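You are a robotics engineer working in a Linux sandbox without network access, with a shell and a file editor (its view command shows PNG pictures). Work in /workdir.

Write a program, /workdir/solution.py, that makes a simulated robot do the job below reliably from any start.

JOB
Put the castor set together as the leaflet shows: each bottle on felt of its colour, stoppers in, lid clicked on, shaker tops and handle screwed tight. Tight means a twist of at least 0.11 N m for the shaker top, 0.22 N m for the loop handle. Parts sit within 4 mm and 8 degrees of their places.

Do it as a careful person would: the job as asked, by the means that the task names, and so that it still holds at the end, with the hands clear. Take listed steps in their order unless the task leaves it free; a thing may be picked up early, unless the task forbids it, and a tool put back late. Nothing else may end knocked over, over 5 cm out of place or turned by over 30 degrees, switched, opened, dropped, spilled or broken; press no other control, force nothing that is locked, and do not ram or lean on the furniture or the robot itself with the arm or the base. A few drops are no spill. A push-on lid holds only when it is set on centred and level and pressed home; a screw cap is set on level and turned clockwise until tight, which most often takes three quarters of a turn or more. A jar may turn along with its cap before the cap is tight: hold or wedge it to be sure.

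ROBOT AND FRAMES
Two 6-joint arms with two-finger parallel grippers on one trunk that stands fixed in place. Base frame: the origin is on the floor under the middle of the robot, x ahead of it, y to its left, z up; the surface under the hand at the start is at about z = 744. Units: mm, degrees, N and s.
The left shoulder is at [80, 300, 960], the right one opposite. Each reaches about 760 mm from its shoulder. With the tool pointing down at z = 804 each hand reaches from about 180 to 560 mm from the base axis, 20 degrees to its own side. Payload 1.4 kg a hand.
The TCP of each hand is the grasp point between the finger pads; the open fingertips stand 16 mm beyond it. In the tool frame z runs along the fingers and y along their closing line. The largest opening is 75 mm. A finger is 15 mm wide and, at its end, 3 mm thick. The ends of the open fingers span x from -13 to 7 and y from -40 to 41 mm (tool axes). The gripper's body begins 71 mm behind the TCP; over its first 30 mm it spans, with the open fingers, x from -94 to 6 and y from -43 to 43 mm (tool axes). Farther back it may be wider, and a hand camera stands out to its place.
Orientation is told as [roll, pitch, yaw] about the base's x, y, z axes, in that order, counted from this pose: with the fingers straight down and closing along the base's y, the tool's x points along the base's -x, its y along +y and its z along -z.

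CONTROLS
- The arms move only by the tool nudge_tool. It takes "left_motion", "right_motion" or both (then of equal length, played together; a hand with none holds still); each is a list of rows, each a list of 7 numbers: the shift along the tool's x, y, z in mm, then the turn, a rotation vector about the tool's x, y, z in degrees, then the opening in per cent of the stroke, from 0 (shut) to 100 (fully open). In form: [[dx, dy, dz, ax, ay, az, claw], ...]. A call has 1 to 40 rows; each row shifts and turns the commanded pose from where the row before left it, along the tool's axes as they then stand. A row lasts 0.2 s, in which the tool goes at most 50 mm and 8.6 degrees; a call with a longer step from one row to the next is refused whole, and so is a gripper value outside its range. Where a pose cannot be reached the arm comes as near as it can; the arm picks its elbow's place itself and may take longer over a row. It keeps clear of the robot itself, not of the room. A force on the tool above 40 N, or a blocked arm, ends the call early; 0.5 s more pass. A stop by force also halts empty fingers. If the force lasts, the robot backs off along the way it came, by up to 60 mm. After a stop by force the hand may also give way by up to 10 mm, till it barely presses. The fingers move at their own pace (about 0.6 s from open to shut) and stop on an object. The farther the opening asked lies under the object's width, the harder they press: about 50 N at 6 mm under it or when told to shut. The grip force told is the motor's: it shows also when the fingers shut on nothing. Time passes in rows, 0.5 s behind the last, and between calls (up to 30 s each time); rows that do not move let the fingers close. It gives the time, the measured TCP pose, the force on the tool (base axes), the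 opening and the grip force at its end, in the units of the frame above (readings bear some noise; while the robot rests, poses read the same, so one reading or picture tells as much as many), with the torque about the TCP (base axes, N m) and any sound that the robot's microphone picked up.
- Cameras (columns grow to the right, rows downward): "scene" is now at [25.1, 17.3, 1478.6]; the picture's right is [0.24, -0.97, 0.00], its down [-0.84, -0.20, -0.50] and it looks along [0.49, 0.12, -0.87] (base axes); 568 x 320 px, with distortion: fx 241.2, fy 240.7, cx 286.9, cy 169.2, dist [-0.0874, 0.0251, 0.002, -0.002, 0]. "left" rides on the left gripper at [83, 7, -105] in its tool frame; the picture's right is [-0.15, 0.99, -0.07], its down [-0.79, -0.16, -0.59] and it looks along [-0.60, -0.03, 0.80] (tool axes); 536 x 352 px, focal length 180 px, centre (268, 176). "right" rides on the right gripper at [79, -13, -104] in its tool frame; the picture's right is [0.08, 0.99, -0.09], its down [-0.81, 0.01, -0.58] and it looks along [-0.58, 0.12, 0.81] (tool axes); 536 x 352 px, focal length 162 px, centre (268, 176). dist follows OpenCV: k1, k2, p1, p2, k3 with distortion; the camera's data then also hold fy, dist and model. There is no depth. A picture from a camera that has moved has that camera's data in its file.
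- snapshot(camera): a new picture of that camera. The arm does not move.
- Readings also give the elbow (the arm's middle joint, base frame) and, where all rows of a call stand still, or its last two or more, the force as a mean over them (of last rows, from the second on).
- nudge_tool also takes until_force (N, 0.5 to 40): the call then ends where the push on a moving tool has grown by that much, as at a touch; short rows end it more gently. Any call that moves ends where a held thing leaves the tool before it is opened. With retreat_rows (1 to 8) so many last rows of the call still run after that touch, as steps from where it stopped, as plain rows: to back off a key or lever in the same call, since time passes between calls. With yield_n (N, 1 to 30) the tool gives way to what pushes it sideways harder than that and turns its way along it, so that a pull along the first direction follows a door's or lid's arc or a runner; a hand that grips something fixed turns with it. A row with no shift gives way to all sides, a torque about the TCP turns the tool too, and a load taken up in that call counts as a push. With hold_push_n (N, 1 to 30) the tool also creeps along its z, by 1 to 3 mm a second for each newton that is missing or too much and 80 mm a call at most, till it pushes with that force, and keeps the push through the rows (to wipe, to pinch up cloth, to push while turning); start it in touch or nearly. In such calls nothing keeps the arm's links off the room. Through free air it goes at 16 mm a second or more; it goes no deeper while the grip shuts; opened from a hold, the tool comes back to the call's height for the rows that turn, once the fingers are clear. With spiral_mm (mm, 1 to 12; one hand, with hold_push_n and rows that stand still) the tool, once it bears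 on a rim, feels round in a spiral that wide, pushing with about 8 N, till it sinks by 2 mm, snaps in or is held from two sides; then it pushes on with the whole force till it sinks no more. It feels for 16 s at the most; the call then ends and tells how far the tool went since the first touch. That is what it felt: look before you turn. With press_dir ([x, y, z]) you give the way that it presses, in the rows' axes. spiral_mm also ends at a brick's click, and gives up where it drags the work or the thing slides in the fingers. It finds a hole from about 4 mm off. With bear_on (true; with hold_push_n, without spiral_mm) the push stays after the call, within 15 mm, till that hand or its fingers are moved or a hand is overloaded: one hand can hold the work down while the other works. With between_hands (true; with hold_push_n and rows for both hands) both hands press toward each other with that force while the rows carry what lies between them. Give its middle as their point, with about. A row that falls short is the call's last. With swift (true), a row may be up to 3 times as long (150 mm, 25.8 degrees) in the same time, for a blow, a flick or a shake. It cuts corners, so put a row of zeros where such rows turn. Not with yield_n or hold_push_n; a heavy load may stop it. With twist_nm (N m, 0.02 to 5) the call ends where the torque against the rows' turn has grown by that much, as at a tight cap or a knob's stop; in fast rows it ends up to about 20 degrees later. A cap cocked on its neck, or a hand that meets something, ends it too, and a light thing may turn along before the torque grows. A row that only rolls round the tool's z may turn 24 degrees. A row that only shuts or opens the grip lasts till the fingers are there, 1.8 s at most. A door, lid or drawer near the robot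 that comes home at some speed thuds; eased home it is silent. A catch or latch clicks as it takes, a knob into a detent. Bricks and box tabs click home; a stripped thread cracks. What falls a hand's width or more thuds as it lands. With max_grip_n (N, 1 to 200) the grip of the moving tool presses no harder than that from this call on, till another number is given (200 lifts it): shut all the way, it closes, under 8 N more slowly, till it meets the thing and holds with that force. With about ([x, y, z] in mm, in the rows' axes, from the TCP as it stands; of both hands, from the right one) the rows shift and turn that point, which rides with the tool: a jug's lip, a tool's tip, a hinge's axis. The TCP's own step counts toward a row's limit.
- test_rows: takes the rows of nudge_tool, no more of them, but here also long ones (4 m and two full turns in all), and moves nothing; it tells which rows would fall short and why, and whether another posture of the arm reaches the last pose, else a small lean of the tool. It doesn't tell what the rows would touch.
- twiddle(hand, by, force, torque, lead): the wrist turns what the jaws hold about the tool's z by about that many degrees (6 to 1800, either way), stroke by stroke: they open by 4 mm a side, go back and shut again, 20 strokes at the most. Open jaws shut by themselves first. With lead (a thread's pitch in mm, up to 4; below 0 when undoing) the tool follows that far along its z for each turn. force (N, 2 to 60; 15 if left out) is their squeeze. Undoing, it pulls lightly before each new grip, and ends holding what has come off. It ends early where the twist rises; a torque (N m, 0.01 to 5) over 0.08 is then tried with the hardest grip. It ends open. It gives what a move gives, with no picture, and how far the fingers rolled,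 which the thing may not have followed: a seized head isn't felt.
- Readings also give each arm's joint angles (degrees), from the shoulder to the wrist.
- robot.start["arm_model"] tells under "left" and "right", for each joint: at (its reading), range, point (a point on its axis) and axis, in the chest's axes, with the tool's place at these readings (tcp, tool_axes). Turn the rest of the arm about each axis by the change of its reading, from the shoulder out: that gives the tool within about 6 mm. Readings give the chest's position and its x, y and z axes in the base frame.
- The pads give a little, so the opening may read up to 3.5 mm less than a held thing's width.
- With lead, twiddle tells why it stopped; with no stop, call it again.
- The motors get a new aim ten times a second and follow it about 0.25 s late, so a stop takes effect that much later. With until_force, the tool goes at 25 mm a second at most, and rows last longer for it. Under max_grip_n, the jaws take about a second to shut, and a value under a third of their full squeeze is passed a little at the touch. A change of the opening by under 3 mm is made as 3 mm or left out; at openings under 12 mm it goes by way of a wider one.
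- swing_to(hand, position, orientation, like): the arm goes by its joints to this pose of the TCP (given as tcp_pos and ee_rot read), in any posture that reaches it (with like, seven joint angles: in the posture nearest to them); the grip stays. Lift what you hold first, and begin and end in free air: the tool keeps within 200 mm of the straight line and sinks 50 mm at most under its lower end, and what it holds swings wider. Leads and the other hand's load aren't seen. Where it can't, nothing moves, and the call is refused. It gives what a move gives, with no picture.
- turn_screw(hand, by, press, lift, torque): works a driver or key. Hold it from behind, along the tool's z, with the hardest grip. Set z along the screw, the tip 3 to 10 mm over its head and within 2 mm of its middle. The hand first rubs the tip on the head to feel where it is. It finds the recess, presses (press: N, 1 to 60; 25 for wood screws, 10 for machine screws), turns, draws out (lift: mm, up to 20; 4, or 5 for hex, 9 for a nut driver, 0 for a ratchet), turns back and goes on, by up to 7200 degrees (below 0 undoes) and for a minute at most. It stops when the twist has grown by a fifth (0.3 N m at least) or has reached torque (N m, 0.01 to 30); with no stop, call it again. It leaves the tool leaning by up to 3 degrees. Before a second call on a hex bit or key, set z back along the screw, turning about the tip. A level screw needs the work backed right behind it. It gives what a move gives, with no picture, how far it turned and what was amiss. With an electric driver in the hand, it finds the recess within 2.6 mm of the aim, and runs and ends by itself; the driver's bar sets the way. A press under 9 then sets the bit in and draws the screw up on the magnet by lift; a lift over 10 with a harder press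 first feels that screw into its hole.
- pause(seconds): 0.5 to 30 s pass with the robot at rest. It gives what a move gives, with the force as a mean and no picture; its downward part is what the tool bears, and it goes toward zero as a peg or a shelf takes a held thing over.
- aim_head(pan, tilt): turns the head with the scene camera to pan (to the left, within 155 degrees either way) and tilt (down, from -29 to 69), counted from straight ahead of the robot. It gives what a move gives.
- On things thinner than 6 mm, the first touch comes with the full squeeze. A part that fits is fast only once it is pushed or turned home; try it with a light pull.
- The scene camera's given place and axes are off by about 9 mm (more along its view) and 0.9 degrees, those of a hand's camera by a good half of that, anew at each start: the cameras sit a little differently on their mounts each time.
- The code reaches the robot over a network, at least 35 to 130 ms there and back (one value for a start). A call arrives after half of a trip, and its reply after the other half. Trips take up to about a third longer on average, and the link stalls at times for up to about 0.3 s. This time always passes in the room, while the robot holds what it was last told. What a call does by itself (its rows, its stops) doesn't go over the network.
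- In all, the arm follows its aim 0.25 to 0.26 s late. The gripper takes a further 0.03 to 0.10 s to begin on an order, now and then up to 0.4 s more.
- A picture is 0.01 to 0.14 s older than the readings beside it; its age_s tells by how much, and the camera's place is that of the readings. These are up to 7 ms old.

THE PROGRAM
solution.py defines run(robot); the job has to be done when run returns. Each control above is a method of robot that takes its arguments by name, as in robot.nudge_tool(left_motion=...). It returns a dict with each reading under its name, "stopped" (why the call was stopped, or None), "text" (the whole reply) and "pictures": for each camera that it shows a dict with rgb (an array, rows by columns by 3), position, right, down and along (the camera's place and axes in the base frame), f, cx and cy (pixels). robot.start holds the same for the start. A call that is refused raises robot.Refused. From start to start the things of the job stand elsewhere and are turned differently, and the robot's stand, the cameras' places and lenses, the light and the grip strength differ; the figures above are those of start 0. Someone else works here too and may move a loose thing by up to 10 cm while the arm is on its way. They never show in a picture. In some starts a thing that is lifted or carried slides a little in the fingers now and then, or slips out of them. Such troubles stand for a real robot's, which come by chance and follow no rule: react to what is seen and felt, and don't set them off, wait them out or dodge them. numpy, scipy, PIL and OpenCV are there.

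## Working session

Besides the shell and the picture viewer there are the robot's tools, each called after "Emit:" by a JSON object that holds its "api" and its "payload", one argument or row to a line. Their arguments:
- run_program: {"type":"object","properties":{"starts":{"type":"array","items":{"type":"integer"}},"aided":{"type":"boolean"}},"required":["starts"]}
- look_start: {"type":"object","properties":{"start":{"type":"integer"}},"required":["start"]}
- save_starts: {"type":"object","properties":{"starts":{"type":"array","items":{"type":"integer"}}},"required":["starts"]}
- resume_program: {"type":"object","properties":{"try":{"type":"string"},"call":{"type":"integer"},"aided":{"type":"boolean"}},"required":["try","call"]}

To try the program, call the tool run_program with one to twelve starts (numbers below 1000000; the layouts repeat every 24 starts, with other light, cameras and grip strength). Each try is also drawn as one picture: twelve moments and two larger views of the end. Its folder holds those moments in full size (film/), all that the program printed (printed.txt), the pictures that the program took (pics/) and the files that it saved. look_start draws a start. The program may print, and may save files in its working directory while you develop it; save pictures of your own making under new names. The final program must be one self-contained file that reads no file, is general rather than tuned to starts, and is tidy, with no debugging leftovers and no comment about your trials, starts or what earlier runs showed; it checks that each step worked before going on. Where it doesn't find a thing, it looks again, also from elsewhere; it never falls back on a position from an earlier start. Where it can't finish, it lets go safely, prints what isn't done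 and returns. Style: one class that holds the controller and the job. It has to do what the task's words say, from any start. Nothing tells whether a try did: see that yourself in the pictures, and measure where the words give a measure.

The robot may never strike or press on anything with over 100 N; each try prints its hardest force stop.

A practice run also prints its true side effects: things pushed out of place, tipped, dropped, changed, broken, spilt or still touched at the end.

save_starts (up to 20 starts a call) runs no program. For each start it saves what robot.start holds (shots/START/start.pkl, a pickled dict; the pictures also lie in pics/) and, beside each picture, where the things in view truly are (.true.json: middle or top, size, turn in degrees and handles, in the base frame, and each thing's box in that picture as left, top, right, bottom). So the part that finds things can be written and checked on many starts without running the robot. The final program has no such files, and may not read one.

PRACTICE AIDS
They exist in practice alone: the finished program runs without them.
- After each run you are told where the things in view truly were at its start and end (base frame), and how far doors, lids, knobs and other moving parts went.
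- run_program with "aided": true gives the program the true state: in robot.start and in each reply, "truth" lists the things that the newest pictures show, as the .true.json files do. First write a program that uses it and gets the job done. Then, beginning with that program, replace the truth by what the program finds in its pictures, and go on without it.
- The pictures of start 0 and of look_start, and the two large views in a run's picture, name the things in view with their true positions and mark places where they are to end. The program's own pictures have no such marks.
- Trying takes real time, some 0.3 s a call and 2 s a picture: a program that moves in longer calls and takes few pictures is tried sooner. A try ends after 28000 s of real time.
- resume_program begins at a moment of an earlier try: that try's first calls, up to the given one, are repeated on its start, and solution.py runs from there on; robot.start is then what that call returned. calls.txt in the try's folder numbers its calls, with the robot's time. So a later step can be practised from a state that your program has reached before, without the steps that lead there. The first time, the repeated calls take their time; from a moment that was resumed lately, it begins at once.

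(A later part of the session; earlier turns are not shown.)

```bash
cd /workdir && cat src/q_hand.py src/r_fasten.py src/s_job.py src/z_run.py
```

```text
    # ------------------------------------------------------------ taking and setting down

    def grasp(self, arm, thing, tool, width):
        """Brings a hovering hand to a tool pose and closes it on a part of that width."""
        for back, within in ((22, 2.5), (0, 1.5)):
            pose = tool @ pose_of([0, 0, -back])
            self.glide(arm, pose, 6)
            if (length(apply(tool_now(arm), PAD) - apply(pose, PAD)) > 16
                    or length(self.settle(arm, pose, within=within, tries=4)[:3]) > 3 * within):
                raise RuntimeError("the hand does not get to the %s" % thing.name)
        self.bear(arm, still=0)
        self.set_claw(arm, 0)
        if abs(arm.opening + 1 - width) > 4.5:
            self.set_claw(arm, max(width, arm.opening) + 15)
            raise RuntimeError("the fingers missed the %s" % thing.name)

    def take(self, thing, choice):
        """Lifts a part, after making sure where it is."""
        arm, grip = choice.arm, inverse(rigid(thing.pose)) @ choice.tool
        arm.claw = min(choice.width + 15, FULL_OPENING)
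        if not self.refit(self.inspect(arm, apply(choice.tool, PAD), choice.tool @ HOVER), thing):
            self.lose(thing)
        self.grasp(arm, thing, rigid(thing.pose) @ grip, choice.width)
        grip = inverse(tool_now(arm)) @ thing.pose
        axis = unit(grip[:3, 2])
        if abs(axis[1]) < 0.15:                           # the pads centre and straighten what they close on
            between = grip[:3, 3] + axis * (axis @ (PAD - grip[:3, 3]))
            grip = shifted(turned(grip, turn_between(axis, unit(axis * [1, 0, 1])), between), [0, -between[1], 0])
        arm.held, arm.grip, arm.width = thing, grip, arm.opening
        self.sounds, thing.twists = "", [IDLE_TWIST] * 4
        expect_weight(arm, WAYS[thing.kind].weight * self.scale ** 3)
        self.glide(arm, shifted(tool_now(arm), UP * LIFT), 6)
        self.check_grip(arm, [self.look(arm)])

    def carried(self, arm):
        """The pose of the held part."""
        arm.held.pose = tool_now(arm) @ arm.grip
        return arm.held.pose

    def check_grip(self, arm, views):
        arm.grip = fit_in_hand(views, arm.held.kind, arm.grip).pose
        if abs(arm.opening - arm.width) > 6:
            raise RuntimeError("the %s has shifted in the fingers" % arm.held.name)

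    def tool_for(self, arm, goal, tool):
        """The tool pose near a planned one that gives the held part the goal's place and axis."""
        pose = tool @ arm.grip
        tool = turned(tool, turn_between(unit(pose[:3, 2]), unit(goal[:3, 2])), pose[:3, 3])
        if arm.held.kind == "frame":
            tool = turned(tool, UP * wrap(heading(goal[:3, 0]) - heading((tool @ arm.grip)[:3, 0]), 72), pose[:3, 3])
        return shifted(tool, goal[:3, 3] - pose[:3, 3])

    def lower(self, arm, tool, force):
        """Goes down towards a tool pose until something bears that force; returns the height that is left."""
        left = tool_now(arm)[2, 3] - tool[2, 3]
        while left > 9 and force < 5:
            self.glide(arm, shifted(tool, UP * (left - 7)), 4, free=False, still=0)
            before, left = left, tool_now(arm)[2, 3] - tool[2, 3]
            if before - left < 2:
                break
        return self.press(arm, tool, force)

    def probe(self, arm, tool, depth, force):
        """Sets the held part just over a seat of that depth and lowers it; returns the height that is left."""
        q = solve_joints(arm, shifted(tool, UP * depth), -3)
        if np.isnan(q[0]):
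            raise RuntimeError("a pose is out of reach")
        q[1] += 3.5 / tool_jacobian(arm, q)[2, 1]
        above = tool_at(arm, q)
        self.glide(arm, shifted(above, UP * 4), 5)
        self.settle(arm, above, arm.grip[:3, 3], 0.6, fresh=True)
        self.carried(arm)
        self.dip(arm, tool_now(arm)[2, 3] - tool[2, 3] - depth + 3)
        left = self.lower(arm, tool, min(force, 9))
        if force > 9 and left < depth - 2.5:
            left = self.press(arm, tool, force, 9)
        self.bear(arm)
        return left

    def insert(self, arm, tool, offsets):
        """Lowers the held part into its seat; where it catches on the rim, it is tried a little to each side."""
        thing, way = arm.held, WAYS[arm.held.kind]
        depth = way.depth * self.scale
        if thing.kind in THREADS:                         # these seats are so shallow that the rim is felt first
            tool = shifted(tool, UP * (self.probe(arm, shifted(tool, 5.5 * tool[:3, 1]), depth, way.press) - depth))
        for offset in offsets:
            if self.probe(arm, shifted(tool, offset), depth, way.press) < min(depth / 2, 6):
                if thing.kind not in THREADS or self.start_thread(arm, thing):
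                    return True
        return False

    def seat(self, arm, planned):
        """Puts the held part on what it goes on, after a close look at both."""
        thing = arm.held
        base, depth = self.things[STEPS[thing.name]], WAYS[thing.kind].depth * self.scale
        for offsets in (PROBES[:7], PROBES):
            goal = self.goal_of(thing)
            over = shifted(self.tool_for(arm, goal, planned), UP * (depth + LIFT - 5))
            views = self.inspect(arm, goal[:3, 3] + UP * depth, over)
            self.check_grip(arm, views)
            if not self.refit(views, base):
                self.lose(base)
            if STEPS.get(base.name) == "frame":           # a bottle's ring tells its place as well as the pictures do
                base.pose[:3, 3] = (base.pose + self.goal_of(base))[:3, 3] / 2
            if self.insert(arm, self.tool_for(arm, self.goal_of(thing), planned), offsets):
                self.release(arm)
                thing.pose = pose_of(self.goal_of(thing)[:3, 3], plumb(thing.pose)[:3, :3])
                return
            self.glide(arm, over)
        raise RuntimeError("the %s does not go into its seat" % thing.name)

    def release(self, arm):
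        """Opens the hand and draws it back."""
        if arm.held:
            self.carried(arm)
        expect_weight(arm, 0)
        self.bear(arm, still=0)
        self.set_claw(arm, arm.opening + 13)
        arm.held = None
        self.glide(arm, tool_now(arm) @ HOVER)

    def carry(self, thing, early=False):
        """Brings a part to its place, or to where it can be taken anew on the way there."""
        goal = self.goal_of(thing)
        take, put, stop = self.plan_carry(thing, goal, early)
        arm = take.arm
        self.take(thing, take)
        if stop is goal:
            self.seat(arm, put.tool)
        else:
            self.set_down(arm, self.tool_for(arm, stop, put.tool))
        self.review(arm, thing)

    def put_away(self, arm):
        """Sets what a hand holds on a free part of the table."""
        thing = arm.held
        self.carried(arm)
        rests = np.array([rigid(pose) for pose in self.resting_poses(thing)]).reshape(-1, 1, 4, 4)
        tools = (rests @ spins(np.arange(ROUND) * 360 / ROUND) @ inverse(rigid(arm.grip))).reshape(-1, 4, 4)
        costs = self.rate_poses(arm, tools, arm.opening + 13, LIFT, self.obstacles(arm))
        if not (costs < np.inf).any():
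            raise RuntimeError("there is no free place for the %s" % thing.name)
        self.set_down(arm, tools[costs.argmin()])

    def set_down(self, arm, tool):
        self.travel(arm, shifted(tool, UP * (LIFT - 5)))
        self.lower(arm, tool, 3)
        thing = arm.held
        self.release(arm)
        thing.pose[2, 3] = (tool @ arm.grip)[2, 3]
        if upright(thing.pose):
            thing.pose = plumb(thing.pose)

    def review(self, arm, thing):
        """Sees where a part has come to rest."""
        stops = self.viewpoints(arm, middle_of(thing.kind, thing.pose), joints_now(arm), 1, 60 + thing.shape.height / 2)
        views = [self.look(arm)] + self.visit(arm, stops)
        if not self.refit(views, thing):
            self.lose(thing)

    # ------------------------------------------------------------ fastening

    def arc(self, arm, thing, turn):
        """Tool poses, one per row, that turn a part clockwise about its upright axis."""
        return turned(tool_now(arm), np.multiply.outer(np.arange(0, turn + 1, STROKE_STEP), -UP), thing.pose[:3, 3])

    def start_thread(self, arm, thing):
        """Turns a part that has just been set on as far as the grip allows.  Returns whether it can be let go."""
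        self.carried(arm)
        poses = self.arc(arm, thing, 200)
        costs = self.rate_poses(arm, poses, arm.opening + 13, 0, self.obstacles(arm))
        path = solve_joints(arm, poses[:max(np.cumprod(costs < max(15, costs[0] + 2)).sum(), 1)], -3)
        self.follow(arm, path, 1, 6, False)
        if thing.kind != "handle":
            return True
        tool = tool_now(arm)                              # the handle would topple unless a light pull shows it fast
        self.glide(arm, shifted(tool, UP * 12), 4, free=False)
        fast = tool_now(arm)[2, 3] < tool[2, 3] + 5
        if fast:
            self.glide(arm, tool, 4, free=False)
        else:
            self.follow(arm, path[::-1] + joints_now(arm) - path[-1])
        return fast

    def regrip(self, thing):
        plan = self.plan_stroke(thing)
        plan.arm.claw = min(plan.width + 15, FULL_OPENING)
        self.travel(plan.arm, plan.tool @ HOVER)
        self.grasp(plan.arm, thing, plan.tool, plan.width)
        return plan

    def stroke(self, arm, thing, turn):
        """Turns a gripped part clockwise.  Pressing down, harder as it tightens, keeps a shaker from turning along."""
        thread, poses = THREADS[thing.kind], self.arc(arm, thing, turn)
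        path = [q for q in solve_joints(arm, poses[1:], -3) if not np.isnan(q[0])]
        self.bear(arm, thread.press)
        while path and not self.is_home(thing):
            snug = net_twists(thing) > 0.1
            rows = thread.rows // 2 if snug[-2:].any() else thread.rows
            if not self.follow(arm, path[:rows], 1, thread.press * min(1 + snug.sum() / 20, 1.4), False):
                break
            path = path[rows:]
            thing.twists.append(self.reading[arm.hand + "_wrist_torque"][2])
        turn = wrap(heading(poses[0, :3, 1]) - heading(tool_now(arm)[:3, 1]) - turn / 2) + turn / 2
        thing.pose = shifted(turned(thing.pose, -UP * turn, thing.pose[:3, 3]), -UP * thread.pitch * self.scale * turn / 360)

    def screw(self, thing):
        """Turns a part stroke by stroke until it is tight."""
        thread, seat = THREADS[thing.kind], self.goal_of(thing)[:3, 3]
        for _ in range(int(8 * thread.travel / thread.pitch)):
            thing.pose[:3, 3] = np.clip(thing.pose[:3, 3], seat - UP * thread.travel * self.scale, seat)
            plan = self.regrip(thing)
            self.stroke(plan.arm, thing, plan.turn)
            self.release(plan.arm)
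            if self.is_home(thing):
                return
        raise RuntimeError("the %s does not get tight" % thing.name)

    def is_home(self, thing):
        if thing.kind in THREADS:
            return net_twists(thing)[-THREADS[thing.kind].readings:].mean() > THREADS[thing.kind].tight
        if thing.kind == "lid":
            return "heard: snap" in self.sounds
        return thing.pose[2, 3] < self.goal_of(thing)[2, 3] + 2.5

    def push_home(self, thing):
        for force in (28, 34):
            if not self.is_home(thing):
                arm = self.regrip(thing).arm
                self.press(arm, shifted(tool_now(arm), UP * (self.goal_of(thing) - thing.pose)[2, 3]), force)
                self.release(arm)
                self.review(arm, thing)
        if not self.is_home(thing):
            raise RuntimeError("the %s does not go home" % thing.name)

    # ------------------------------------------------------------ the job

    def in_place(self, thing):
        off = (thing.pose - self.goal_of(thing))[:3, 3]
        return upright(thing.pose) and length(off[:2]) < 6 and -12 < off[2] < (10 if thing.kind == "stopper" else 5)

    def advance(self, thing):
        """Takes a step on from whatever state its part is in."""
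        for name in ("stand", *STEPS):
            part = self.things[name]
            if part.pose is None and (part is thing or part.last_pose is not None):
                self.search(part)
        for arm in self.arms.values():
            if arm.held:
                self.put_away(arm)
        for part in self.known() if thing.kind == "frame" and thing.tries < 4 else ():
            if part.kind in ("stopper", "top", "lid", "handle") and self.will_be_hidden(part):
                self.carry(part, early=True)
        if not self.in_place(thing):
            self.carry(thing)
        if self.in_place(thing):
            if thing.kind in THREADS and not self.is_home(thing):
                self.screw(thing)
            elif thing.kind in ("stopper", "lid") and not thing.fast:
                self.push_home(thing)
            thing.fast = thing.done = True

    def get_clear(self, arm):
        """Takes a hand out from between the things after a mishap."""
        tool = tool_now(arm)
        if self.clearance(arm, joints_now(arm)[None], self.obstacles(arm), arm.opening, cargo_of(arm))[0] < 10:
            with contextlib.suppress(RuntimeError):
                if arm.held:
                    self.glide(arm, shifted(tool, UP * LIFT), 5)
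                else:
                    self.release(arm)

    def assemble(self):
        """Does the steps that are still open in the leaflet's order, each in several tries if need be."""
        while True:
            thing = next((thing for thing in self.undone() if thing.tries < TRIES
                          and (thing.kind == "frame" or self.things[STEPS[thing.name]].done)), None)
            if thing is None:
                return
            thing.tries += 1
            try:
                self.advance(thing)
            except (RuntimeError, self.robot.Refused) as mishap:
                print("Trying again: %s." % mishap)
                for arm in self.arms.values():
                    self.get_clear(arm)

    def undone(self):
        return [self.things[name] for name in STEPS if not self.things[name].done]

    def check_set(self):
        """Looks the whole set over; a part that is not seen in its place is open again."""
        views = self.views_about(self.things["stand"].pose[:3, 3])
        self.refit(views, self.things["stand"], lately=False)
        for thing in map(self.things.get, STEPS):
            self.refit(views, thing, lately=False)
            thing.done = self.in_place(thing)

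    def withdraw(self):
        """Sets down whatever is still held and takes both arms away from the table."""
        for arm, action in itertools.product(self.arms.values(), (self.put_away, self.park)):
            with contextlib.suppress(RuntimeError, self.robot.Refused):
                if arm.held or action == self.park:
                    action(arm)

    def run(self):
        try:
            self.survey()
            self.take_stock()
            self.assemble()
            self.check_set()
            self.assemble()
        except (RuntimeError, self.robot.Refused) as failure:
            print("Giving up: %s." % failure)
        self.withdraw()
        names = [thing.name for thing in self.undone()]
        print("Not done: %s." % ", ".join(names) if names else "The castor set is assembled.")


def run(robot):
    CastorJob(robot).run()
```

```bash
cd /workdir && cat dev/harness.py dev/dev2.py dev/full.py dev/lib.py dev/ed.py; cat dev/smoke.py
```

```text
import pickle,time,os,glob,traceback,sys
np.set_printoptions(suppress=True,linewidth=200,precision=1)
NAMES={'castor stand':'stand','bottle frame':'frame','red vinegar bottle':'red','yellow oil bottle':'yellow','green pepper shaker':'green','white salt shaker':'white','blue mustard jar':'blue','glass stopper':'stopper','shaker top':'top','mustard lid':'lid','loop handle':'handle','stopper holder':'holder'}
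class Tap:
    def __init__(s,robot,n=0): s.r=robot;s.n=n;s.start=robot.start;s.Refused=robot.Refused;s.truth=[];s.keep(robot.start)
    def keep(s,r):
        t=r.get('truth')
        if t: s.truth=t['things'] if isinstance(t,dict) else t
    def __getattr__(s,k):
        def f(**kw):
            t0=time.time();cpu=time.process_time();s.n+=1;r=getattr(s.r,k)(**kw);s.keep(r);fr=sys._getframe(1);st=[]
            while fr and fr.f_code.co_name not in('run','assemble','advance','main'): st.append(fr.f_code.co_name);fr=fr.f_back
            pickle.dump(dict(n=s.n,k=k,t0=t0,t1=time.time(),cpu=cpu,kw=kw,r={a:b for a,b in r.items() if a not in('pictures','truth')},truth=s.truth,st=list(dict.fromkeys(st[::-1])),arms={h:dict(aim=a.aim,lags=a.lags,way=a.way,claw=a.claw) for h,a in JOB[0].arms.items()} if JOB else None),open('calls.pkl','ab'))
            extra=[l for l in r['text'].split('\n') if l and not l.startswith(('time_s','left_','right_','chest','head'))]
            if k=='nudge_tool' and (r['stopped'] or any(w in r['text'] for w in('reach','sound','heard','click','thud'))): P('!!',s.n,' | '.join(dict.fromkeys(l for l in extra if not l.startswith(('left joints','right joints','stops so'))))[:130])
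            return r
        return f
def save(job,name,tag=''):
    r,job.robot=job.robot,None;rd=job.reading;job.reading={k:v for k,v in rd.items() if k!='pictures'}
    for v in job.views: v.edges={}
    pickle.dump((r.n,job.__dict__),open(name+'.pkl','wb'));job.robot=r;P('#',tag,name,'t',round(rd['time_s']))
def restore(cls,robot,run,name):
    n,d=pickle.load(open(f'/workdir/runs/{run}/{name}.pkl','rb'))
    job=cls.__new__(cls);job.__dict__=d;job.robot=Tap(robot,n);JOB[:]=[job]
    for a in job.arms.values():
        if not hasattr(a,'lags'): a.way=np.ones(6);a.lags=np.r_[FRICTION, np.zeros(7)];a.lag_doubt=np.diag(np.r_[np.full(12, 0.2 ** 2), 0])
    return job
FITS=[];_refine=refine
def refine(views,kind,*a,**k):
    f=_refine(views,kind,*a,**k);FITS[:]=[f];return f
_print=print
def P(*a):
    _print(*[np.round(x,1) if isinstance(x,(np.ndarray,float,list)) else x for x in a],file=open('log.txt','a'))
def print(*a): P('PRINT',*a,JOB[0].robot.n if JOB else '');_print(*a)
JOB=[]
def tilt(P): return round(np.degrees(np.arctan2(-P[2,0],-P[2,2])))
class Dev(CastorJob):
    def look(s,arm):
        v=super().look(arm);JOB[:]=[s]
        if s.known():
            for x in s.robot.truth:
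                c=[t for t in s.known() if t.name.split()[0]==NAMES.get(x['name'])];d=min([length(middle_of(t.kind,t.pose)[:2]-x['centre'][:2]) for t in c]+[999])
                if 22<d<999 and not any(t is a.held for t in c for a in s.arms.values()) and x['centre'] not in s.__dict__.setdefault('told',[]): s.told.append(x['centre']);P('TRUTH off',x['name'],round(d),x['centre'],x['tilt'],'call',s.robot.n)
            if not s.views: pickle.dump(Record(n=s.robot.n,rgb=cv2.imencode('.png',v.rgb)[1],pose=v.pose,tool=v.tool,f=v.f,centre=v.centre,opening=arm.opening,hand=arm.hand,held=arm.held and arm.held.name,grip=arm.grip,poses={k:t.pose for k,t in s.things.items()},truth=s.robot.truth),open('views.pkl','ab'))
        return v
    def tr(s,t,pose=None):
        pose=t.pose if pose is None else pose;c=[x for x in s.robot.truth if NAMES.get(x['name'])==t.name.split()[0]]
        if not c or pose is None: return ''
        m=middle_of(t.kind,pose);x=min(c,key=lambda x:length(m-x['centre']));return f"e-t {np.round(m-x['centre'],1)} t{x['tilt']} y{x['yaw']:.0f}"
    def F(s,a): return np.array(s.reading[a.hand+'_wrist_force'])
    def take_stock(s):
        save(s,'sv');super().take_stock();P('stock',s.scale*100,s.table,repr([t.name for t in s.things.values() if t.pose is None]))
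    def advance(s,t):
        save(s,'c%d'%s.robot.n,t.name.upper());super().advance(t)
        if t.done: P('  =>',(t.pose-s.goal_of(t))[:3,3],s.tr(t))
    def refit(s,views,t,*a,**k):
        r=super().refit(views,t,*a,**k);f=FITS[-1];P('  fit' if r else 'LOST',s.robot.n,t.name,len(views),f.step[:6 if t.kind in('frame','stand','handle') else 3],int(100*f.score),int(100*(f.latest or 0)),s.tr(t,f.pose));return r
    def check_grip(s,a,v):
        g=a.grip;super().check_grip(a,v);P('  held' if g is a.grip else 'MOVED %s %s'%((a.grip-g)[:3,3].round(1),turn_of(rigid(a.grip)[:3,:3]@rigid(g)[:3,:3].T).round()),s.robot.n,a.opening,s.tr(a.held,s.carried(a)))
    def plan_carry(s,t,g,*a):
        r=super().plan_carry(t,g,*a);P(' plan' if r[2] is g else 'STAGE %s %s'%(t.name,r[2][:2,3]),r[0].arm.hand,tilt(r[0].tool),tilt(r[1].tool),r[0].width,'cost',r[0].cost,r[1].cost);return r
    def settle(s,*a,**k): s.err=super().settle(*a,**k);return s.err
    def drive(s,a,*k,**kw):
        r=super().drive(a,*k,**kw)
        if getattr(s,'T',None) is not None: s.trace.append('%.0f,%.0f,%.1f:%.0f'%(*(apply(tool_now(a),PAD)-apply(s.T,PAD)),s.F(a)[2]))
        return r
    def press(s,a,T,F,*k):
        s.T=T;s.trace=[];r=super().press(a,T,F,*k);s.T=None;P('  press',s.robot.n,s.err[:3],*s.trace,a.opening);return r
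    def search(s,t): super().search(t);P('FOUND',t.name,s.tr(t),s.robot.n)
    def start_thread(s,a,t):
        h=heading(tool_now(a)[:3,1]);r=super().start_thread(a,t);P('  thread' if r else 'LOOSE',round(wrap(h-heading(tool_now(a)[:3,1])-100)+100),s.tr(t,s.carried(a)));return r
    def stroke(s,a,t,turn):
        ti=tilt(tool_now(a));n=len(t.twists);super().stroke(a,t,turn);w=np.array(t.twists[n-1:]);x=s.tru(t);b=s.tru(s.things[STEPS[t.name] if t.kind=='top' else 'stand'])
        P('  stroke',s.robot.n,a.hand[0],ti,round(turn),'o%.0f'%a.opening,*(100*w[1:]).astype(int),'rel',round(wrap(x['yaw']-b['yaw'])),s.tr(t));return w
    def tru(s,t):
        c=[x for x in s.robot.truth if NAMES.get(x['name'])==t.name.split()[0]];return min(c,key=lambda x:length(middle_of(t.kind,t.pose)-x['centre'])) if c else dict(yaw=0,centre=[0,0,0],tilt=0)
    def withdraw(s):
        super().withdraw()
        if s.robot.truth: P('VERDICT',verdict(s.robot.truth))
def verdict(T):
    g=lambda n:[x for x in T if NAMES.get(x['name'])==n];st=g('stand')[0];c=np.array(st['centre']);k=(g('frame')[0]['centre'][2]-c[2])/18;k=st.get('size',[180*k])[0]/180;o=[]
    for n,p,h in(('yellow','stopper',59),('red','stopper',59),('white','top',46.8),('green','top',46.8),('blue','lid',47.3)):
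        b=np.array(g(n)[0]['centre']);x=min(g(p),key=lambda x:length(b-x['centre']));d=x['centre']-b
        o.append('%s %.0f %.0f/%.0f'%(n[0],length((b-c-rotation(UP*(st['yaw']+54))@SEATS[n]*k)[:2]),length(d[:2]),d[2]-h*k))
    d=g('handle')[0]['centre']-c;return '; '.join(o)+' handle %.0f/%.0f tilt %d'%(length(d[:2]),d[2]-102*k,max(x.get('tilt',0) for x in T if x['name'] in NAMES))
def run(robot): main(robot)
def main(robot): Dev(Tap(robot)).run()
from util import *
import time,os
_src=''.join(open(f).read() for f in sorted(glob.glob('/workdir/src/[a-y]_*.py')));open('/tmp/all.py','w').write(_src);exec(compile(_src,'/tmp/all.py','exec'))
np.set_printoptions(suppress=True,linewidth=200,precision=2)
def plane(v,o,ex,ey,xr,yr,px,grid=10,gam=.8):
    X,Y=np.meshgrid(np.arange(xr[0],xr[1],1/px),np.arange(yr[1],yr[0],-1/px))
    uv=project(v,o+X[...,None]*ex+Y[...,None]*ey).astype(np.float32)
    im=(255*(cv2.remap(v.rgb,uv,None,cv2.INTER_CUBIC)/255)**gam).astype(np.uint8)
    if grid:
      for x in np.arange(-300,300,grid):
        for y in np.arange(-300,300,grid): cv2.circle(im,(int(round((x-xr[0])*px)),int(round((yr[1]-y)*px))),1,(0,255,255) if x%50 and y%50 else (255,0,255),-1)
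    return im
def side(v,o,s,xr,yr,px,grid=10):
    d=unit((o-v.pose[:3,3])*[1,1,0]);return plane(v,o,np.cross(d,UP)*s,UP*s,xr,yr,px,grid)
def overlay(v,items,size=300,pad=12,others=()):
    P=[project(v,outline(v,sh,po,[h for t in others for h in hulls_of(v,t.shape.pieces,t.pose)])[0]) for sh,po in items]
    A=np.vstack(P)
    if len(A)==0: return np.zeros((size,size,3),np.uint8)
    c=(A.max(0)+A.min(0))/2;k=size/(np.ptp(A,axis=0).max()+2*pad)
    sg=-1 if v.arm else 1
    im=cv2.warpAffine(v.rgb,np.c_[np.eye(2)*k*sg,size/2-sg*k*c],(size,size),flags=cv2.INTER_CUBIC);im=(255*(im/255)**.8).astype(np.uint8)
    for p,col in zip(P,[(0,255,255),(255,0,255),(255,255,0),(0,255,0)]*5):
        u=np.clip(np.round((p-c)*k*sg+size/2).astype(int),0,size-2);im[u[:,1],u[:,0]]=col;im[u[:,1],u[:,0]+1]=col
    return im
sys.path.insert(0,'/workdir');from tr import truth
NAMES={'castor stand':'stand','bottle frame':'frame','red vinegar bottle':'red','yellow oil bottle':'yellow','green pepper shaker':'green','white salt shaker':'white','blue mustard jar':'blue','glass stopper':'stopper','shaker top':'top','mustard lid':'lid','loop handle':'handle','stopper holder':'holder'}
KIND=dict(red='bottle',yellow='bottle',green='shaker',white='shaker',blue='jar')
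def job(path,name='cal'):
    n,d=pickle.load(open(glob.glob(f'/workdir/runs/{path}/{name}.pkl')[-1],'rb'));s=CastorJob.__new__(CastorJob);s.__dict__=d;return s
SV=(1,3,10,15,2,5,7,14,20,22,23)
def sv(k):
    s=CastorJob.__new__(CastorJob);s.__dict__=pickle.load(open(f'/workdir/dev/sv/{k}.pkl','rb'));return s
def merged(V,pose,ex,ey,o,xr,yr,px,n=5,grid=10):
    o=apply(pose,o);return np.mean([plane(v,o,pose[:3,:3]@ex,pose[:3,:3]@ey,xr,yr,px,grid) for v in best_views(V,o,n)],0).astype(np.uint8)
def seen(run):
    out=[];f=open(f'/workdir/runs/{run}/views.pkl','rb')
    while True:
        try: v=pickle.load(f)
        except EOFError: return {v.n:v for v in out}
        v.rgb=cv2.imdecode(v.rgb,1);v.arm=True;v.edges={};v.clear=(~paint(v,hulls_of(v,hand_pieces(v.opening),v.tool),3)).astype(np.float32);out.append(v)
def show(v,names,size=300,pad=12):
    return overlay(v,[(SHAPES[PARTS[n]],v.tool@v.grip if v.held==n else v.poses[n]) for n in names],size,pad)
def tilt(P): return round(np.degrees(np.arctan2(-P[2,0],-P[2,2])))
def calls(run):
    out={};f=open(f'/workdir/runs/{run}/calls.pkl','rb')
    while True:
        try: c=Record(**pickle.load(f));out[c.n]=c
        except EOFError: return out
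def state(s,c):
    for h,a in s.arms.items():
        a.__dict__.update(c.arms[h]);a.motors=read_motors(a,c.r);a.opening=c.r[h+'_grip_width']
def last(run,n=1e9): return job(run,'c%d'%max(k for k in(int(f.split('/c')[-1][:-4]) for f in glob.glob(f'/workdir/runs/{run}/c[0-9]*.pkl')) if k<=n))
def trace(run,n0,n1,hand,*names,more=None):
    C=calls(run);s=last(run,n0);a=s.arms[hand];f=lambda v,d=0:' '.join('%.*f'%(d,x) for x in v)
    for n in range(n0,n1+1):
        c=C[n]
        if c.k=='snapshot': continue
        state(s,c);T=tool_now(a);p=apply(T,PAD)
        X=[min([x for x in c.truth if NAMES.get(x['name'])==m],key=lambda x:length(p-x['centre']),default=None) for m in names]
        print(n,[x for x in c.st if x not in('drive','follow')][-1][:7],f(p,1),'F',f(c.r[hand+'_wrist_force']),'o%.0f'%a.opening,*['| '+f(x['centre'])+' t%s'%x['tilt'] for x in X if x],more(s,a,c) if more else '')
def sub(p,*pairs):
    p='/workdir/src/'+p if '/' not in p else p
    s=open(p).read()
    for a,b in zip(pairs[::2],pairs[1::2]):
        assert a in s,a
        s=s.replace(a,b)
    open(p,'w').write(s)
def cut(f,a,b):
    s=open('/workdir/src/'+f).read();i=s.index(a);return s[i:s.index(b,i)] if b else s[i:]
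def rep(f,a,b,new=''):
    p='/workdir/src/'+f;s=open(p).read();i=s.index(a);j=s.index(b,i+1) if b else len(s);open(p,'w').write(s[:i]+new+s[j:])
from scene import *
import lib
os.makedirs('/tmp/sm',exist_ok=True);os.chdir('/tmp/sm');open('log.txt','w')
exec(open('/workdir/dev/harness.py').read()+open('/workdir/dev/dev2.py').read()+open(f'/workdir/dev/full.py').read(),lib.__dict__)
k=int(sys.argv[1]);D=lib.Dev;R=np.random.default_rng(k);pl=float(sys.argv[2])
def survey(s):
    r=s.robot;s.__dict__.update(scene(k).__dict__);s.robot=r
    for a in s.arms.values(): s.tour(a,2,s.table_spots(30),[])
D.survey=survey;D.take_stock=lambda s:0
lib.fit_shape=lambda v,sh,pose,*a,**k:Record(pose=pose,step=np.zeros(7),score=.5,count=100)
lib.support=lambda *a:.5 if R.uniform()>pl else .01
def hook(n,f): o=getattr(D,n);setattr(D,n,lambda *a,**k:f(o,*a,**k))
def grasp(o,s,arm,t,T,w,*a): s.robot.r.width[arm.hand]=w;return o(s,arm,t,T,w,*a)
c=itertools.count()
def probe(o,s,arm,T,d,F): o(s,arm,T,d,F);s.sounds+='heard: snap'*(R.uniform()>.5);return d*(next(c)%2==0) if arm.held.kind in THREADS else 0
def press(o,s,a,T,F,*k): r=o(s,a,T,F,*k);s.sounds+='heard: snap'*(F>25);return r
hook('grasp',grasp);hook('probe',probe);hook('press',press);hook('start_thread',lambda o,*a:o(*a) or True);hook('stroke',lambda o,s,a,t,u:(o(s,a,t,u),t.twists.extend([.6]*4*int(R.uniform()>.5))))
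t0=time.time();F=Fake(k);lib.main(F);print('real',time.time()-t0,'sim',F.t,'calls',F.n)
```

```bash
cd /workdir && ls runs | tail -30; du -sh runs; df -h . | tail -1; free -m; for k in 21 5; do echo == $k; grep -v '^  ' runs/034_start$k/log.txt | head -40; done
```

```text
022_start7
023_start0
023_start10
023_start15
023_start2
024_start0
025_start0
026_start0
027_start0
028_start0
029_start0
030_start0
031_start0
032_start15
032_start16
032_start3
032_start5
032_start9
033_start11
033_start16
033_start4
033_start5
033_start6
033_start8
034_start16
034_start18
034_start2
034_start21
034_start5
034_start9
5.0G	runs
/dev/vda        252G  7.8G   74G  10% /
               total        used        free      shared  buff/cache   available
Mem:            3984         293        3766          13          97        3691
Swap:              0           0           0
== 21
#  sv t 220
stock 107.3 733.7 []
# FRAME c115 t 220
 plan right -10 -10 25.8 cost 4.4 4.3
# YELLOW BOTTLE c156 t 334
 plan right 35 35 21.5 cost 4.0 3.9
PRINT Trying again: there is no free way for the right arm. 168
# YELLOW BOTTLE c168 t 361
PRINT Trying again: there is no free way for the right arm. 168
# YELLOW BOTTLE c168 t 361
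PRINT Trying again: there is no free way for the right arm. 168
# YELLOW BOTTLE c168 t 361
PRINT Trying again: there is no free way for the right arm. 168
# YELLOW BOTTLE c168 t 361
PRINT Trying again: there is no free way for the right arm. 168
# YELLOW BOTTLE c168 t 361
PRINT Trying again: there is no free way for the right arm. 168
# YELLOW BOTTLE c168 t 361
PRINT Trying again: there is no free way for the right arm. 168
# YELLOW BOTTLE c168 t 361
PRINT Trying again: there is no free way for the right arm. 168
# YELLOW BOTTLE c168 t 361
PRINT Trying again: there is no free way for the right arm. 168
# RED BOTTLE c168 t 361
PRINT Trying again: there is no free way for the right arm. 168
# RED BOTTLE c168 t 361
PRINT Trying again: there is no free way for the right arm. 168
# RED BOTTLE c168 t 361
PRINT Trying again: there is no free way for the right arm. 168
# RED BOTTLE c168 t 361
PRINT Trying again: there is no free way for the right arm. 168
# RED BOTTLE c168 t 361
PRINT Trying again: there is no free way for the right arm. 168
# RED BOTTLE c168 t 361
PRINT Trying again: there is no free way for the right arm. 168
# RED BOTTLE c168 t 361
PRINT Trying again: there is no free way for the right arm. 168
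# RED BOTTLE c168 t 361
PRINT Trying again: there is no free way for the right arm. 168
# RED BOTTLE c168 t 361
== 5
#  sv t 229
stock 106.2 732.8 []
# FRAME c115 t 229
 plan left 30 30 25.5 cost 3.9 3.8
# YELLOW BOTTLE c158 t 353
 plan left 30 30 21.2 cost 3.8 3.7
# RED BOTTLE c205 t 452
 plan left 40 40 21.2 cost 4.2 4.4
PRINT Trying again: there is no free way for the left arm. 221
# RED BOTTLE c221 t 499
 plan left 40 40 21.2 cost 4.2 4.4
PRINT Trying again: there is no free way for the left arm. 250
# RED BOTTLE c250 t 574
 plan left 40 40 21.2 cost 4.2 4.4
PRINT Trying again: there is no free way for the left arm. 277
# RED BOTTLE c277 t 645
 plan left 40 40 21.2 cost 4.2 4.4
PRINT Trying again: there is no free way for the left arm. 305
# RED BOTTLE c305 t 718
 plan left 40 40 21.2 cost 4.2 4.4
LOST 324 red bottle 3 [-6.  -4.5 -1.6] 40 42 e-t [-2.  -0.6 -0.5] t0 y150
PRINT Trying again: the red bottle is not where it was. 324
# RED BOTTLE c324 t 762
FOUND red bottle e-t [-1.5 -1.2  0.5] t0 y150 334
 plan left 40 40 21.2 cost 4.3 4.4
PRINT Trying again: there is no free way for the left arm. 351
# RED BOTTLE c351 t 831
 plan left 40 40 21.2 cost 4.2 4.4
PRINT Trying again: there is no free way for the left arm. 377
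# RED BOTTLE c377 t 901
 plan left 40 40 21.2 cost 4.2 4.4
PRINT Trying again: there is no free way for the left arm. 406
# RED BOTTLE c406 t 975
 plan left 40 40 21.2 cost 4.2 4.4
PRINT Trying again: there is no free way for the left arm. 435
# BLUE JAR c435 t 1049
 plan left 30 30 31.9 cost 3.7 3.8
MOVED [-4.1  0.5  4. ] [ 0. -3. -0.] 464 31.3 e-t [3.1 0.1 0.1] t1 y71
# WHITE SHAKER c488 t 1158
 plan left 40 40 25.5 cost 4.3 4.2
```

```bash
cd /workdir && echo == 16; grep -v '^  ' runs/034_start16/log.txt | head -90; echo == 2;  grep -v '^  ' runs/034_start2/log.txt | head -70 | cut -c1-150
```

```text
== 16
#  sv t 218
stock 107.9 732.4 []
# FRAME c115 t 218
 plan right 40 40 25.9 cost 4.3 4.2
# YELLOW BOTTLE c158 t 340
 plan left 10 10 21.6 cost 3.3 3.3
# RED BOTTLE c211 t 448
 plan left 10 10 21.6 cost 3.4 3.4
# BLUE JAR c247 t 518
 plan left 0 0 32.4 cost 3.4 3.4
# WHITE SHAKER c286 t 601
 plan left 10 10 25.9 cost 3.4 3.3
# GREEN SHAKER c325 t 679
 plan left 20 20 25.9 cost 3.5 3.5
# STOPPER 1 c363 t 759
 plan left 20 20 23.7 cost 3.6 4.0
# STOPPER 2 c415 t 849
 plan left 47 47 23.7 cost 4.9 5.3
MOVED [-2.2 -0.3 -1.8] [ 0. -0. -0.] 427 22.0 e-t [ 2.8 -0.3  1.8] t2 y55
# TOP 1 c460 t 932
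 plan left 10 10 33.4 cost 5.3 4.5
# TOP 2 c620 t 1262
 plan left 10 10 33.4 cost 5.0 4.5
# LID c783 t 1600
 plan left 20 20 41.0 cost 5.7 4.4
!! 815 heard: snap
# HANDLE c822 t 1680
 plan left 49 -43 55.2 cost 14.4 15.6
MOVED [ 6.1 -9.3  5. ] [1. 1. 5.] 834 50.6 e-t [3.3 0.5 1.9] t85 y-110
MOVED [6.7 0.6 4.7] [ 2.  7. -3.] 841 50.6 e-t [-1.2  0.  -2. ] t6 y147
MOVED [-2.4 21.9 11.3] [-10.  -0.  -4.] 955 50.6 e-t [13.5  1.2 -6.8] t8 y143
LOOSE 0 e-t [ 13.1   2.7 -10.9] t23 y140
LOOSE 0 e-t [ 15.1   6.1 -11.4] t25 y139
LOOSE -1 e-t [ 13.9   6.6 -12.2] t28 y138
LOOSE 0 e-t [ 13.7   6.5 -12.6] t28 y138
LOOSE 0 e-t [ 14.4   6.4 -12.1] t29 y138
LOOSE 0 e-t [ 14.    6.7 -12. ] t29 y138
LOOSE -1 e-t [ 13.9   6.2 -12.6] t29 y139
LOOSE -1 e-t [ 13.7   7.7 -12.8] t31 y138
LOOSE 0 e-t [ 15.    7.2 -12.5] t30 y138
LOOSE 0 e-t [ 14.6   8.1 -12.8] t30 y138
LOOSE 0 e-t [ 14.3   7.3 -13. ] t30 y137
LOOSE 0 e-t [ 14.7   7.7 -12.6] t29 y138
LOOSE 0 e-t [ 15.2   8.1 -12.7] t30 y138
LOOSE 0 e-t [ 14.6   8.  -13.1] t30 y138
LOOSE 0 e-t [ 14.7   7.6 -12.4] t31 y138
LOOSE 0 e-t [ 15.    7.5 -12.2] t30 y138
LOOSE 0 e-t [ 13.8   7.4 -12.5] t30 y138
LOOSE 0 e-t [ 13.6   7.2 -13. ] t30 y138
LOOSE 0 e-t [ 14.4   7.3 -12.6] t31 y138
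PRINT Trying again: the handle does not go into its seat. 1177
# HANDLE c1177 t 2308
 plan right -31 60 23.7 cost 7.0 5.7
LOST 1197 handle 3 [ 2.5 -0.1  0.3  1.9 -3.  -0.9] 47 50 e-t [0.  0.2 3. ] t91 y169
PRINT Trying again: the handle is not where it was. 1197
# HANDLE c1197 t 2373
LOST 1207 handle 5 [ 0.1  2.2 -0.1  4.  -3.  -1.2] 54 0 e-t [-0.1 -0.9  2.3] t91 y169
LOST 1207 handle 5 [-3.  -8.2 -1.9  0.   0.   0.4] 1 0 e-t [ 91.9 284.7 149.9] t91 y169
FOUND handle e-t [-0.4 -0.7  3.2] t91 y169 1207
 plan right -21 70 23.7 cost 5.2 6.6
MOVED [-1.6  3.1  6.2] [-3. -4.  2.] 1219 21.6 e-t [ 1.  -2.4  0.9] t91 y169
MOVED [-0.6 -1.2 -0.4] [-0. -0. -1.] 1225 21.6 e-t [-0.5  0.6 -0.5] t5 y114
LOST 1510 stand 5 [ 2.1  6.3  0.8  0.   0.  -1.1] 50 0 e-t [-0.1  0.8  1.9] t0 y-119
LOST 1510 top 2 5 [ 1.  -5.4 -0.4] 10 0 e-t [-11.3   4.9  -0.3] t12 y179
# FRAME c1510 t 2956
PRINT Trying again: no grip brings the frame to its place. 1510
# FRAME c1510 t 2956
PRINT Trying again: no grip brings the frame to its place. 1510
# FRAME c1510 t 2956
PRINT Trying again: no grip brings the frame to its place. 1510
# FRAME c1510 t 2956
PRINT Trying again: no grip brings the frame to its place. 1510
# FRAME c1510 t 2956
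PRINT Trying again: no grip brings the frame to its place. 1510
# FRAME c1510 t 2956
PRINT Trying again: no grip brings the frame to its place. 1510
# FRAME c1510 t 2956
PRINT Trying again: no grip brings the frame to its place. 1510
# FRAME c1510 t 2956
PRINT Trying again: no grip brings the frame to its place. 1510
VERDICT y 1 1/-1; r 0 0/-1; w 2 0/1; g 5 11/-1; b 1 0/0 handle 0/0 tilt 12
PRINT Not done: frame, yellow bottle, blue jar, white shaker, top 1, lid, handle. 1511
== 2
#  sv t 226
stock 97.6 750.3 []
# FRAME c115 t 226
 plan left 10 10 23.4 cost 3.4 3.6
# YELLOW BOTTLE c157 t 345
 plan left 30 30 19.5 cost 3.8 3.8
# RED BOTTLE c200 t 435
 plan left 40 40 19.5 cost 4.4 4.1
# BLUE JAR c245 t 526
 plan left 10 10 29.3 cost 3.3 3.3
# WHITE SHAKER c285 t 611
 plan left 10 10 23.4 cost 3.3 3.3
# GREEN SHAKER c330 t 700
 plan left 10 10 23.4 cost 3.3 3.4
# STOPPER 1 c371 t 783
 plan left 20 20 21.5 cost 3.4 4.2
# STOPPER 2 c420 t 871
 plan left 40 40 21.5 cost 4.4 5.0
# TOP 1 c472 t 958
 plan left 35 35 30.3 cost 5.9 5.1
MOVED [-3.3  0.2 -2.5] [ 0. 11. -0.] 484 29.5 e-t [3.8 1.2 5. ] t1 y-149
MOVED [ 7.7 -0.4  8.6] [ 0. 13. -0.] 490 29.5 e-t [ 6.1 -2.6 -6.1] t11 y177
PRINT Trying again: the top 1 does not get tight. 1007
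# TOP 1 c1007 t 2063
PRINT Trying again: the top 1 does not get tight. 1491
# TOP 1 c1491 t 3071
PRINT Trying again: the top 1 does not get tight. 2000
# TOP 1 c2000 t 4125
PRINT Trying again: the top 1 does not get tight. 2511
# TOP 1 c2511 t 5180
PRINT Trying again: the top 1 does not get tight. 3016
# TOP 1 c3016 t 6230
PRINT Trying again: the top 1 does not get tight. 3507
# TOP 1 c3507 t 7254
PRINT Trying again: the top 1 does not get tight. 4004
# TOP 1 c4004 t 8282
PRINT Trying again: the top 1 does not get tight. 4485
# TOP 1 c4485 t 9276
PRINT Trying again: the top 1 does not get tight. 4977
# TOP 2 c4977 t 10288
 plan left 20 20 30.3 cost 5.6 4.7
TRUTH off shaker top 60 [521. 490. 761.] 0 call 4981
LOST 4983 top 2 3 [3.4 0.  2.7] 17 0 e-t [15.4 58.8  3.4] t0 y-168
PRINT Trying again: the top 2 is not where it was. 4983
# TOP 2 c4983 t 10310
!! 4992 left hand out of reach, approached as far as the arm can: row 1 (row 1: the arm can't take that pose from this posture; short by 8
PRINT Trying again: the left arm was stopped on its way. 4995
# TOP 2 c4995 t 10327
LOST 5005 top 2 5 [-2.1 -7.2  1.9] 2 0 e-t [10.  51.5  2.5] t0 y-168
LOST 5005 top 2 5 [0. 0. 0.] 0 0 e-t [   0.5 -100.1    4.7] t0 y-33
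FOUND top 2 e-t [-0.5  1.6  1.2] t0 y-168 5005
 plan left 10 10 30.3 cost 5.3 4.6
PRINT Trying again: the hand does not get to the top 2. 5016
# TOP 2 c5016 t 10376
 plan left 10 10 30.3 cost 5.1 4.6
PRINT Trying again: the hand does not get to the top 2. 5027
# TOP 2 c5027 t 10404
 plan left 10 10 30.3 cost 4.9 4.6
PRINT Trying again: the hand does not get to the top 2. 5038
# TOP 2 c5038 t 10433
 plan left 10 10 30.3 cost 4.8 4.6
PRINT Trying again: the hand does not get to the top 2. 5049
# TOP 2 c5049 t 10461
 plan left 10 10 30.3 cost 5.0 4.6
PRINT Trying again: the hand does not get to the top 2. 5060
# TOP 2 c5060 t 10489
 plan left 10 10 30.3 cost 4.9 4.6
PRINT Trying again: the hand does not get to the top 2. 5071
# TOP 2 c5071 t 10518
 plan left 10 10 30.3 cost 4.8 4.6
```

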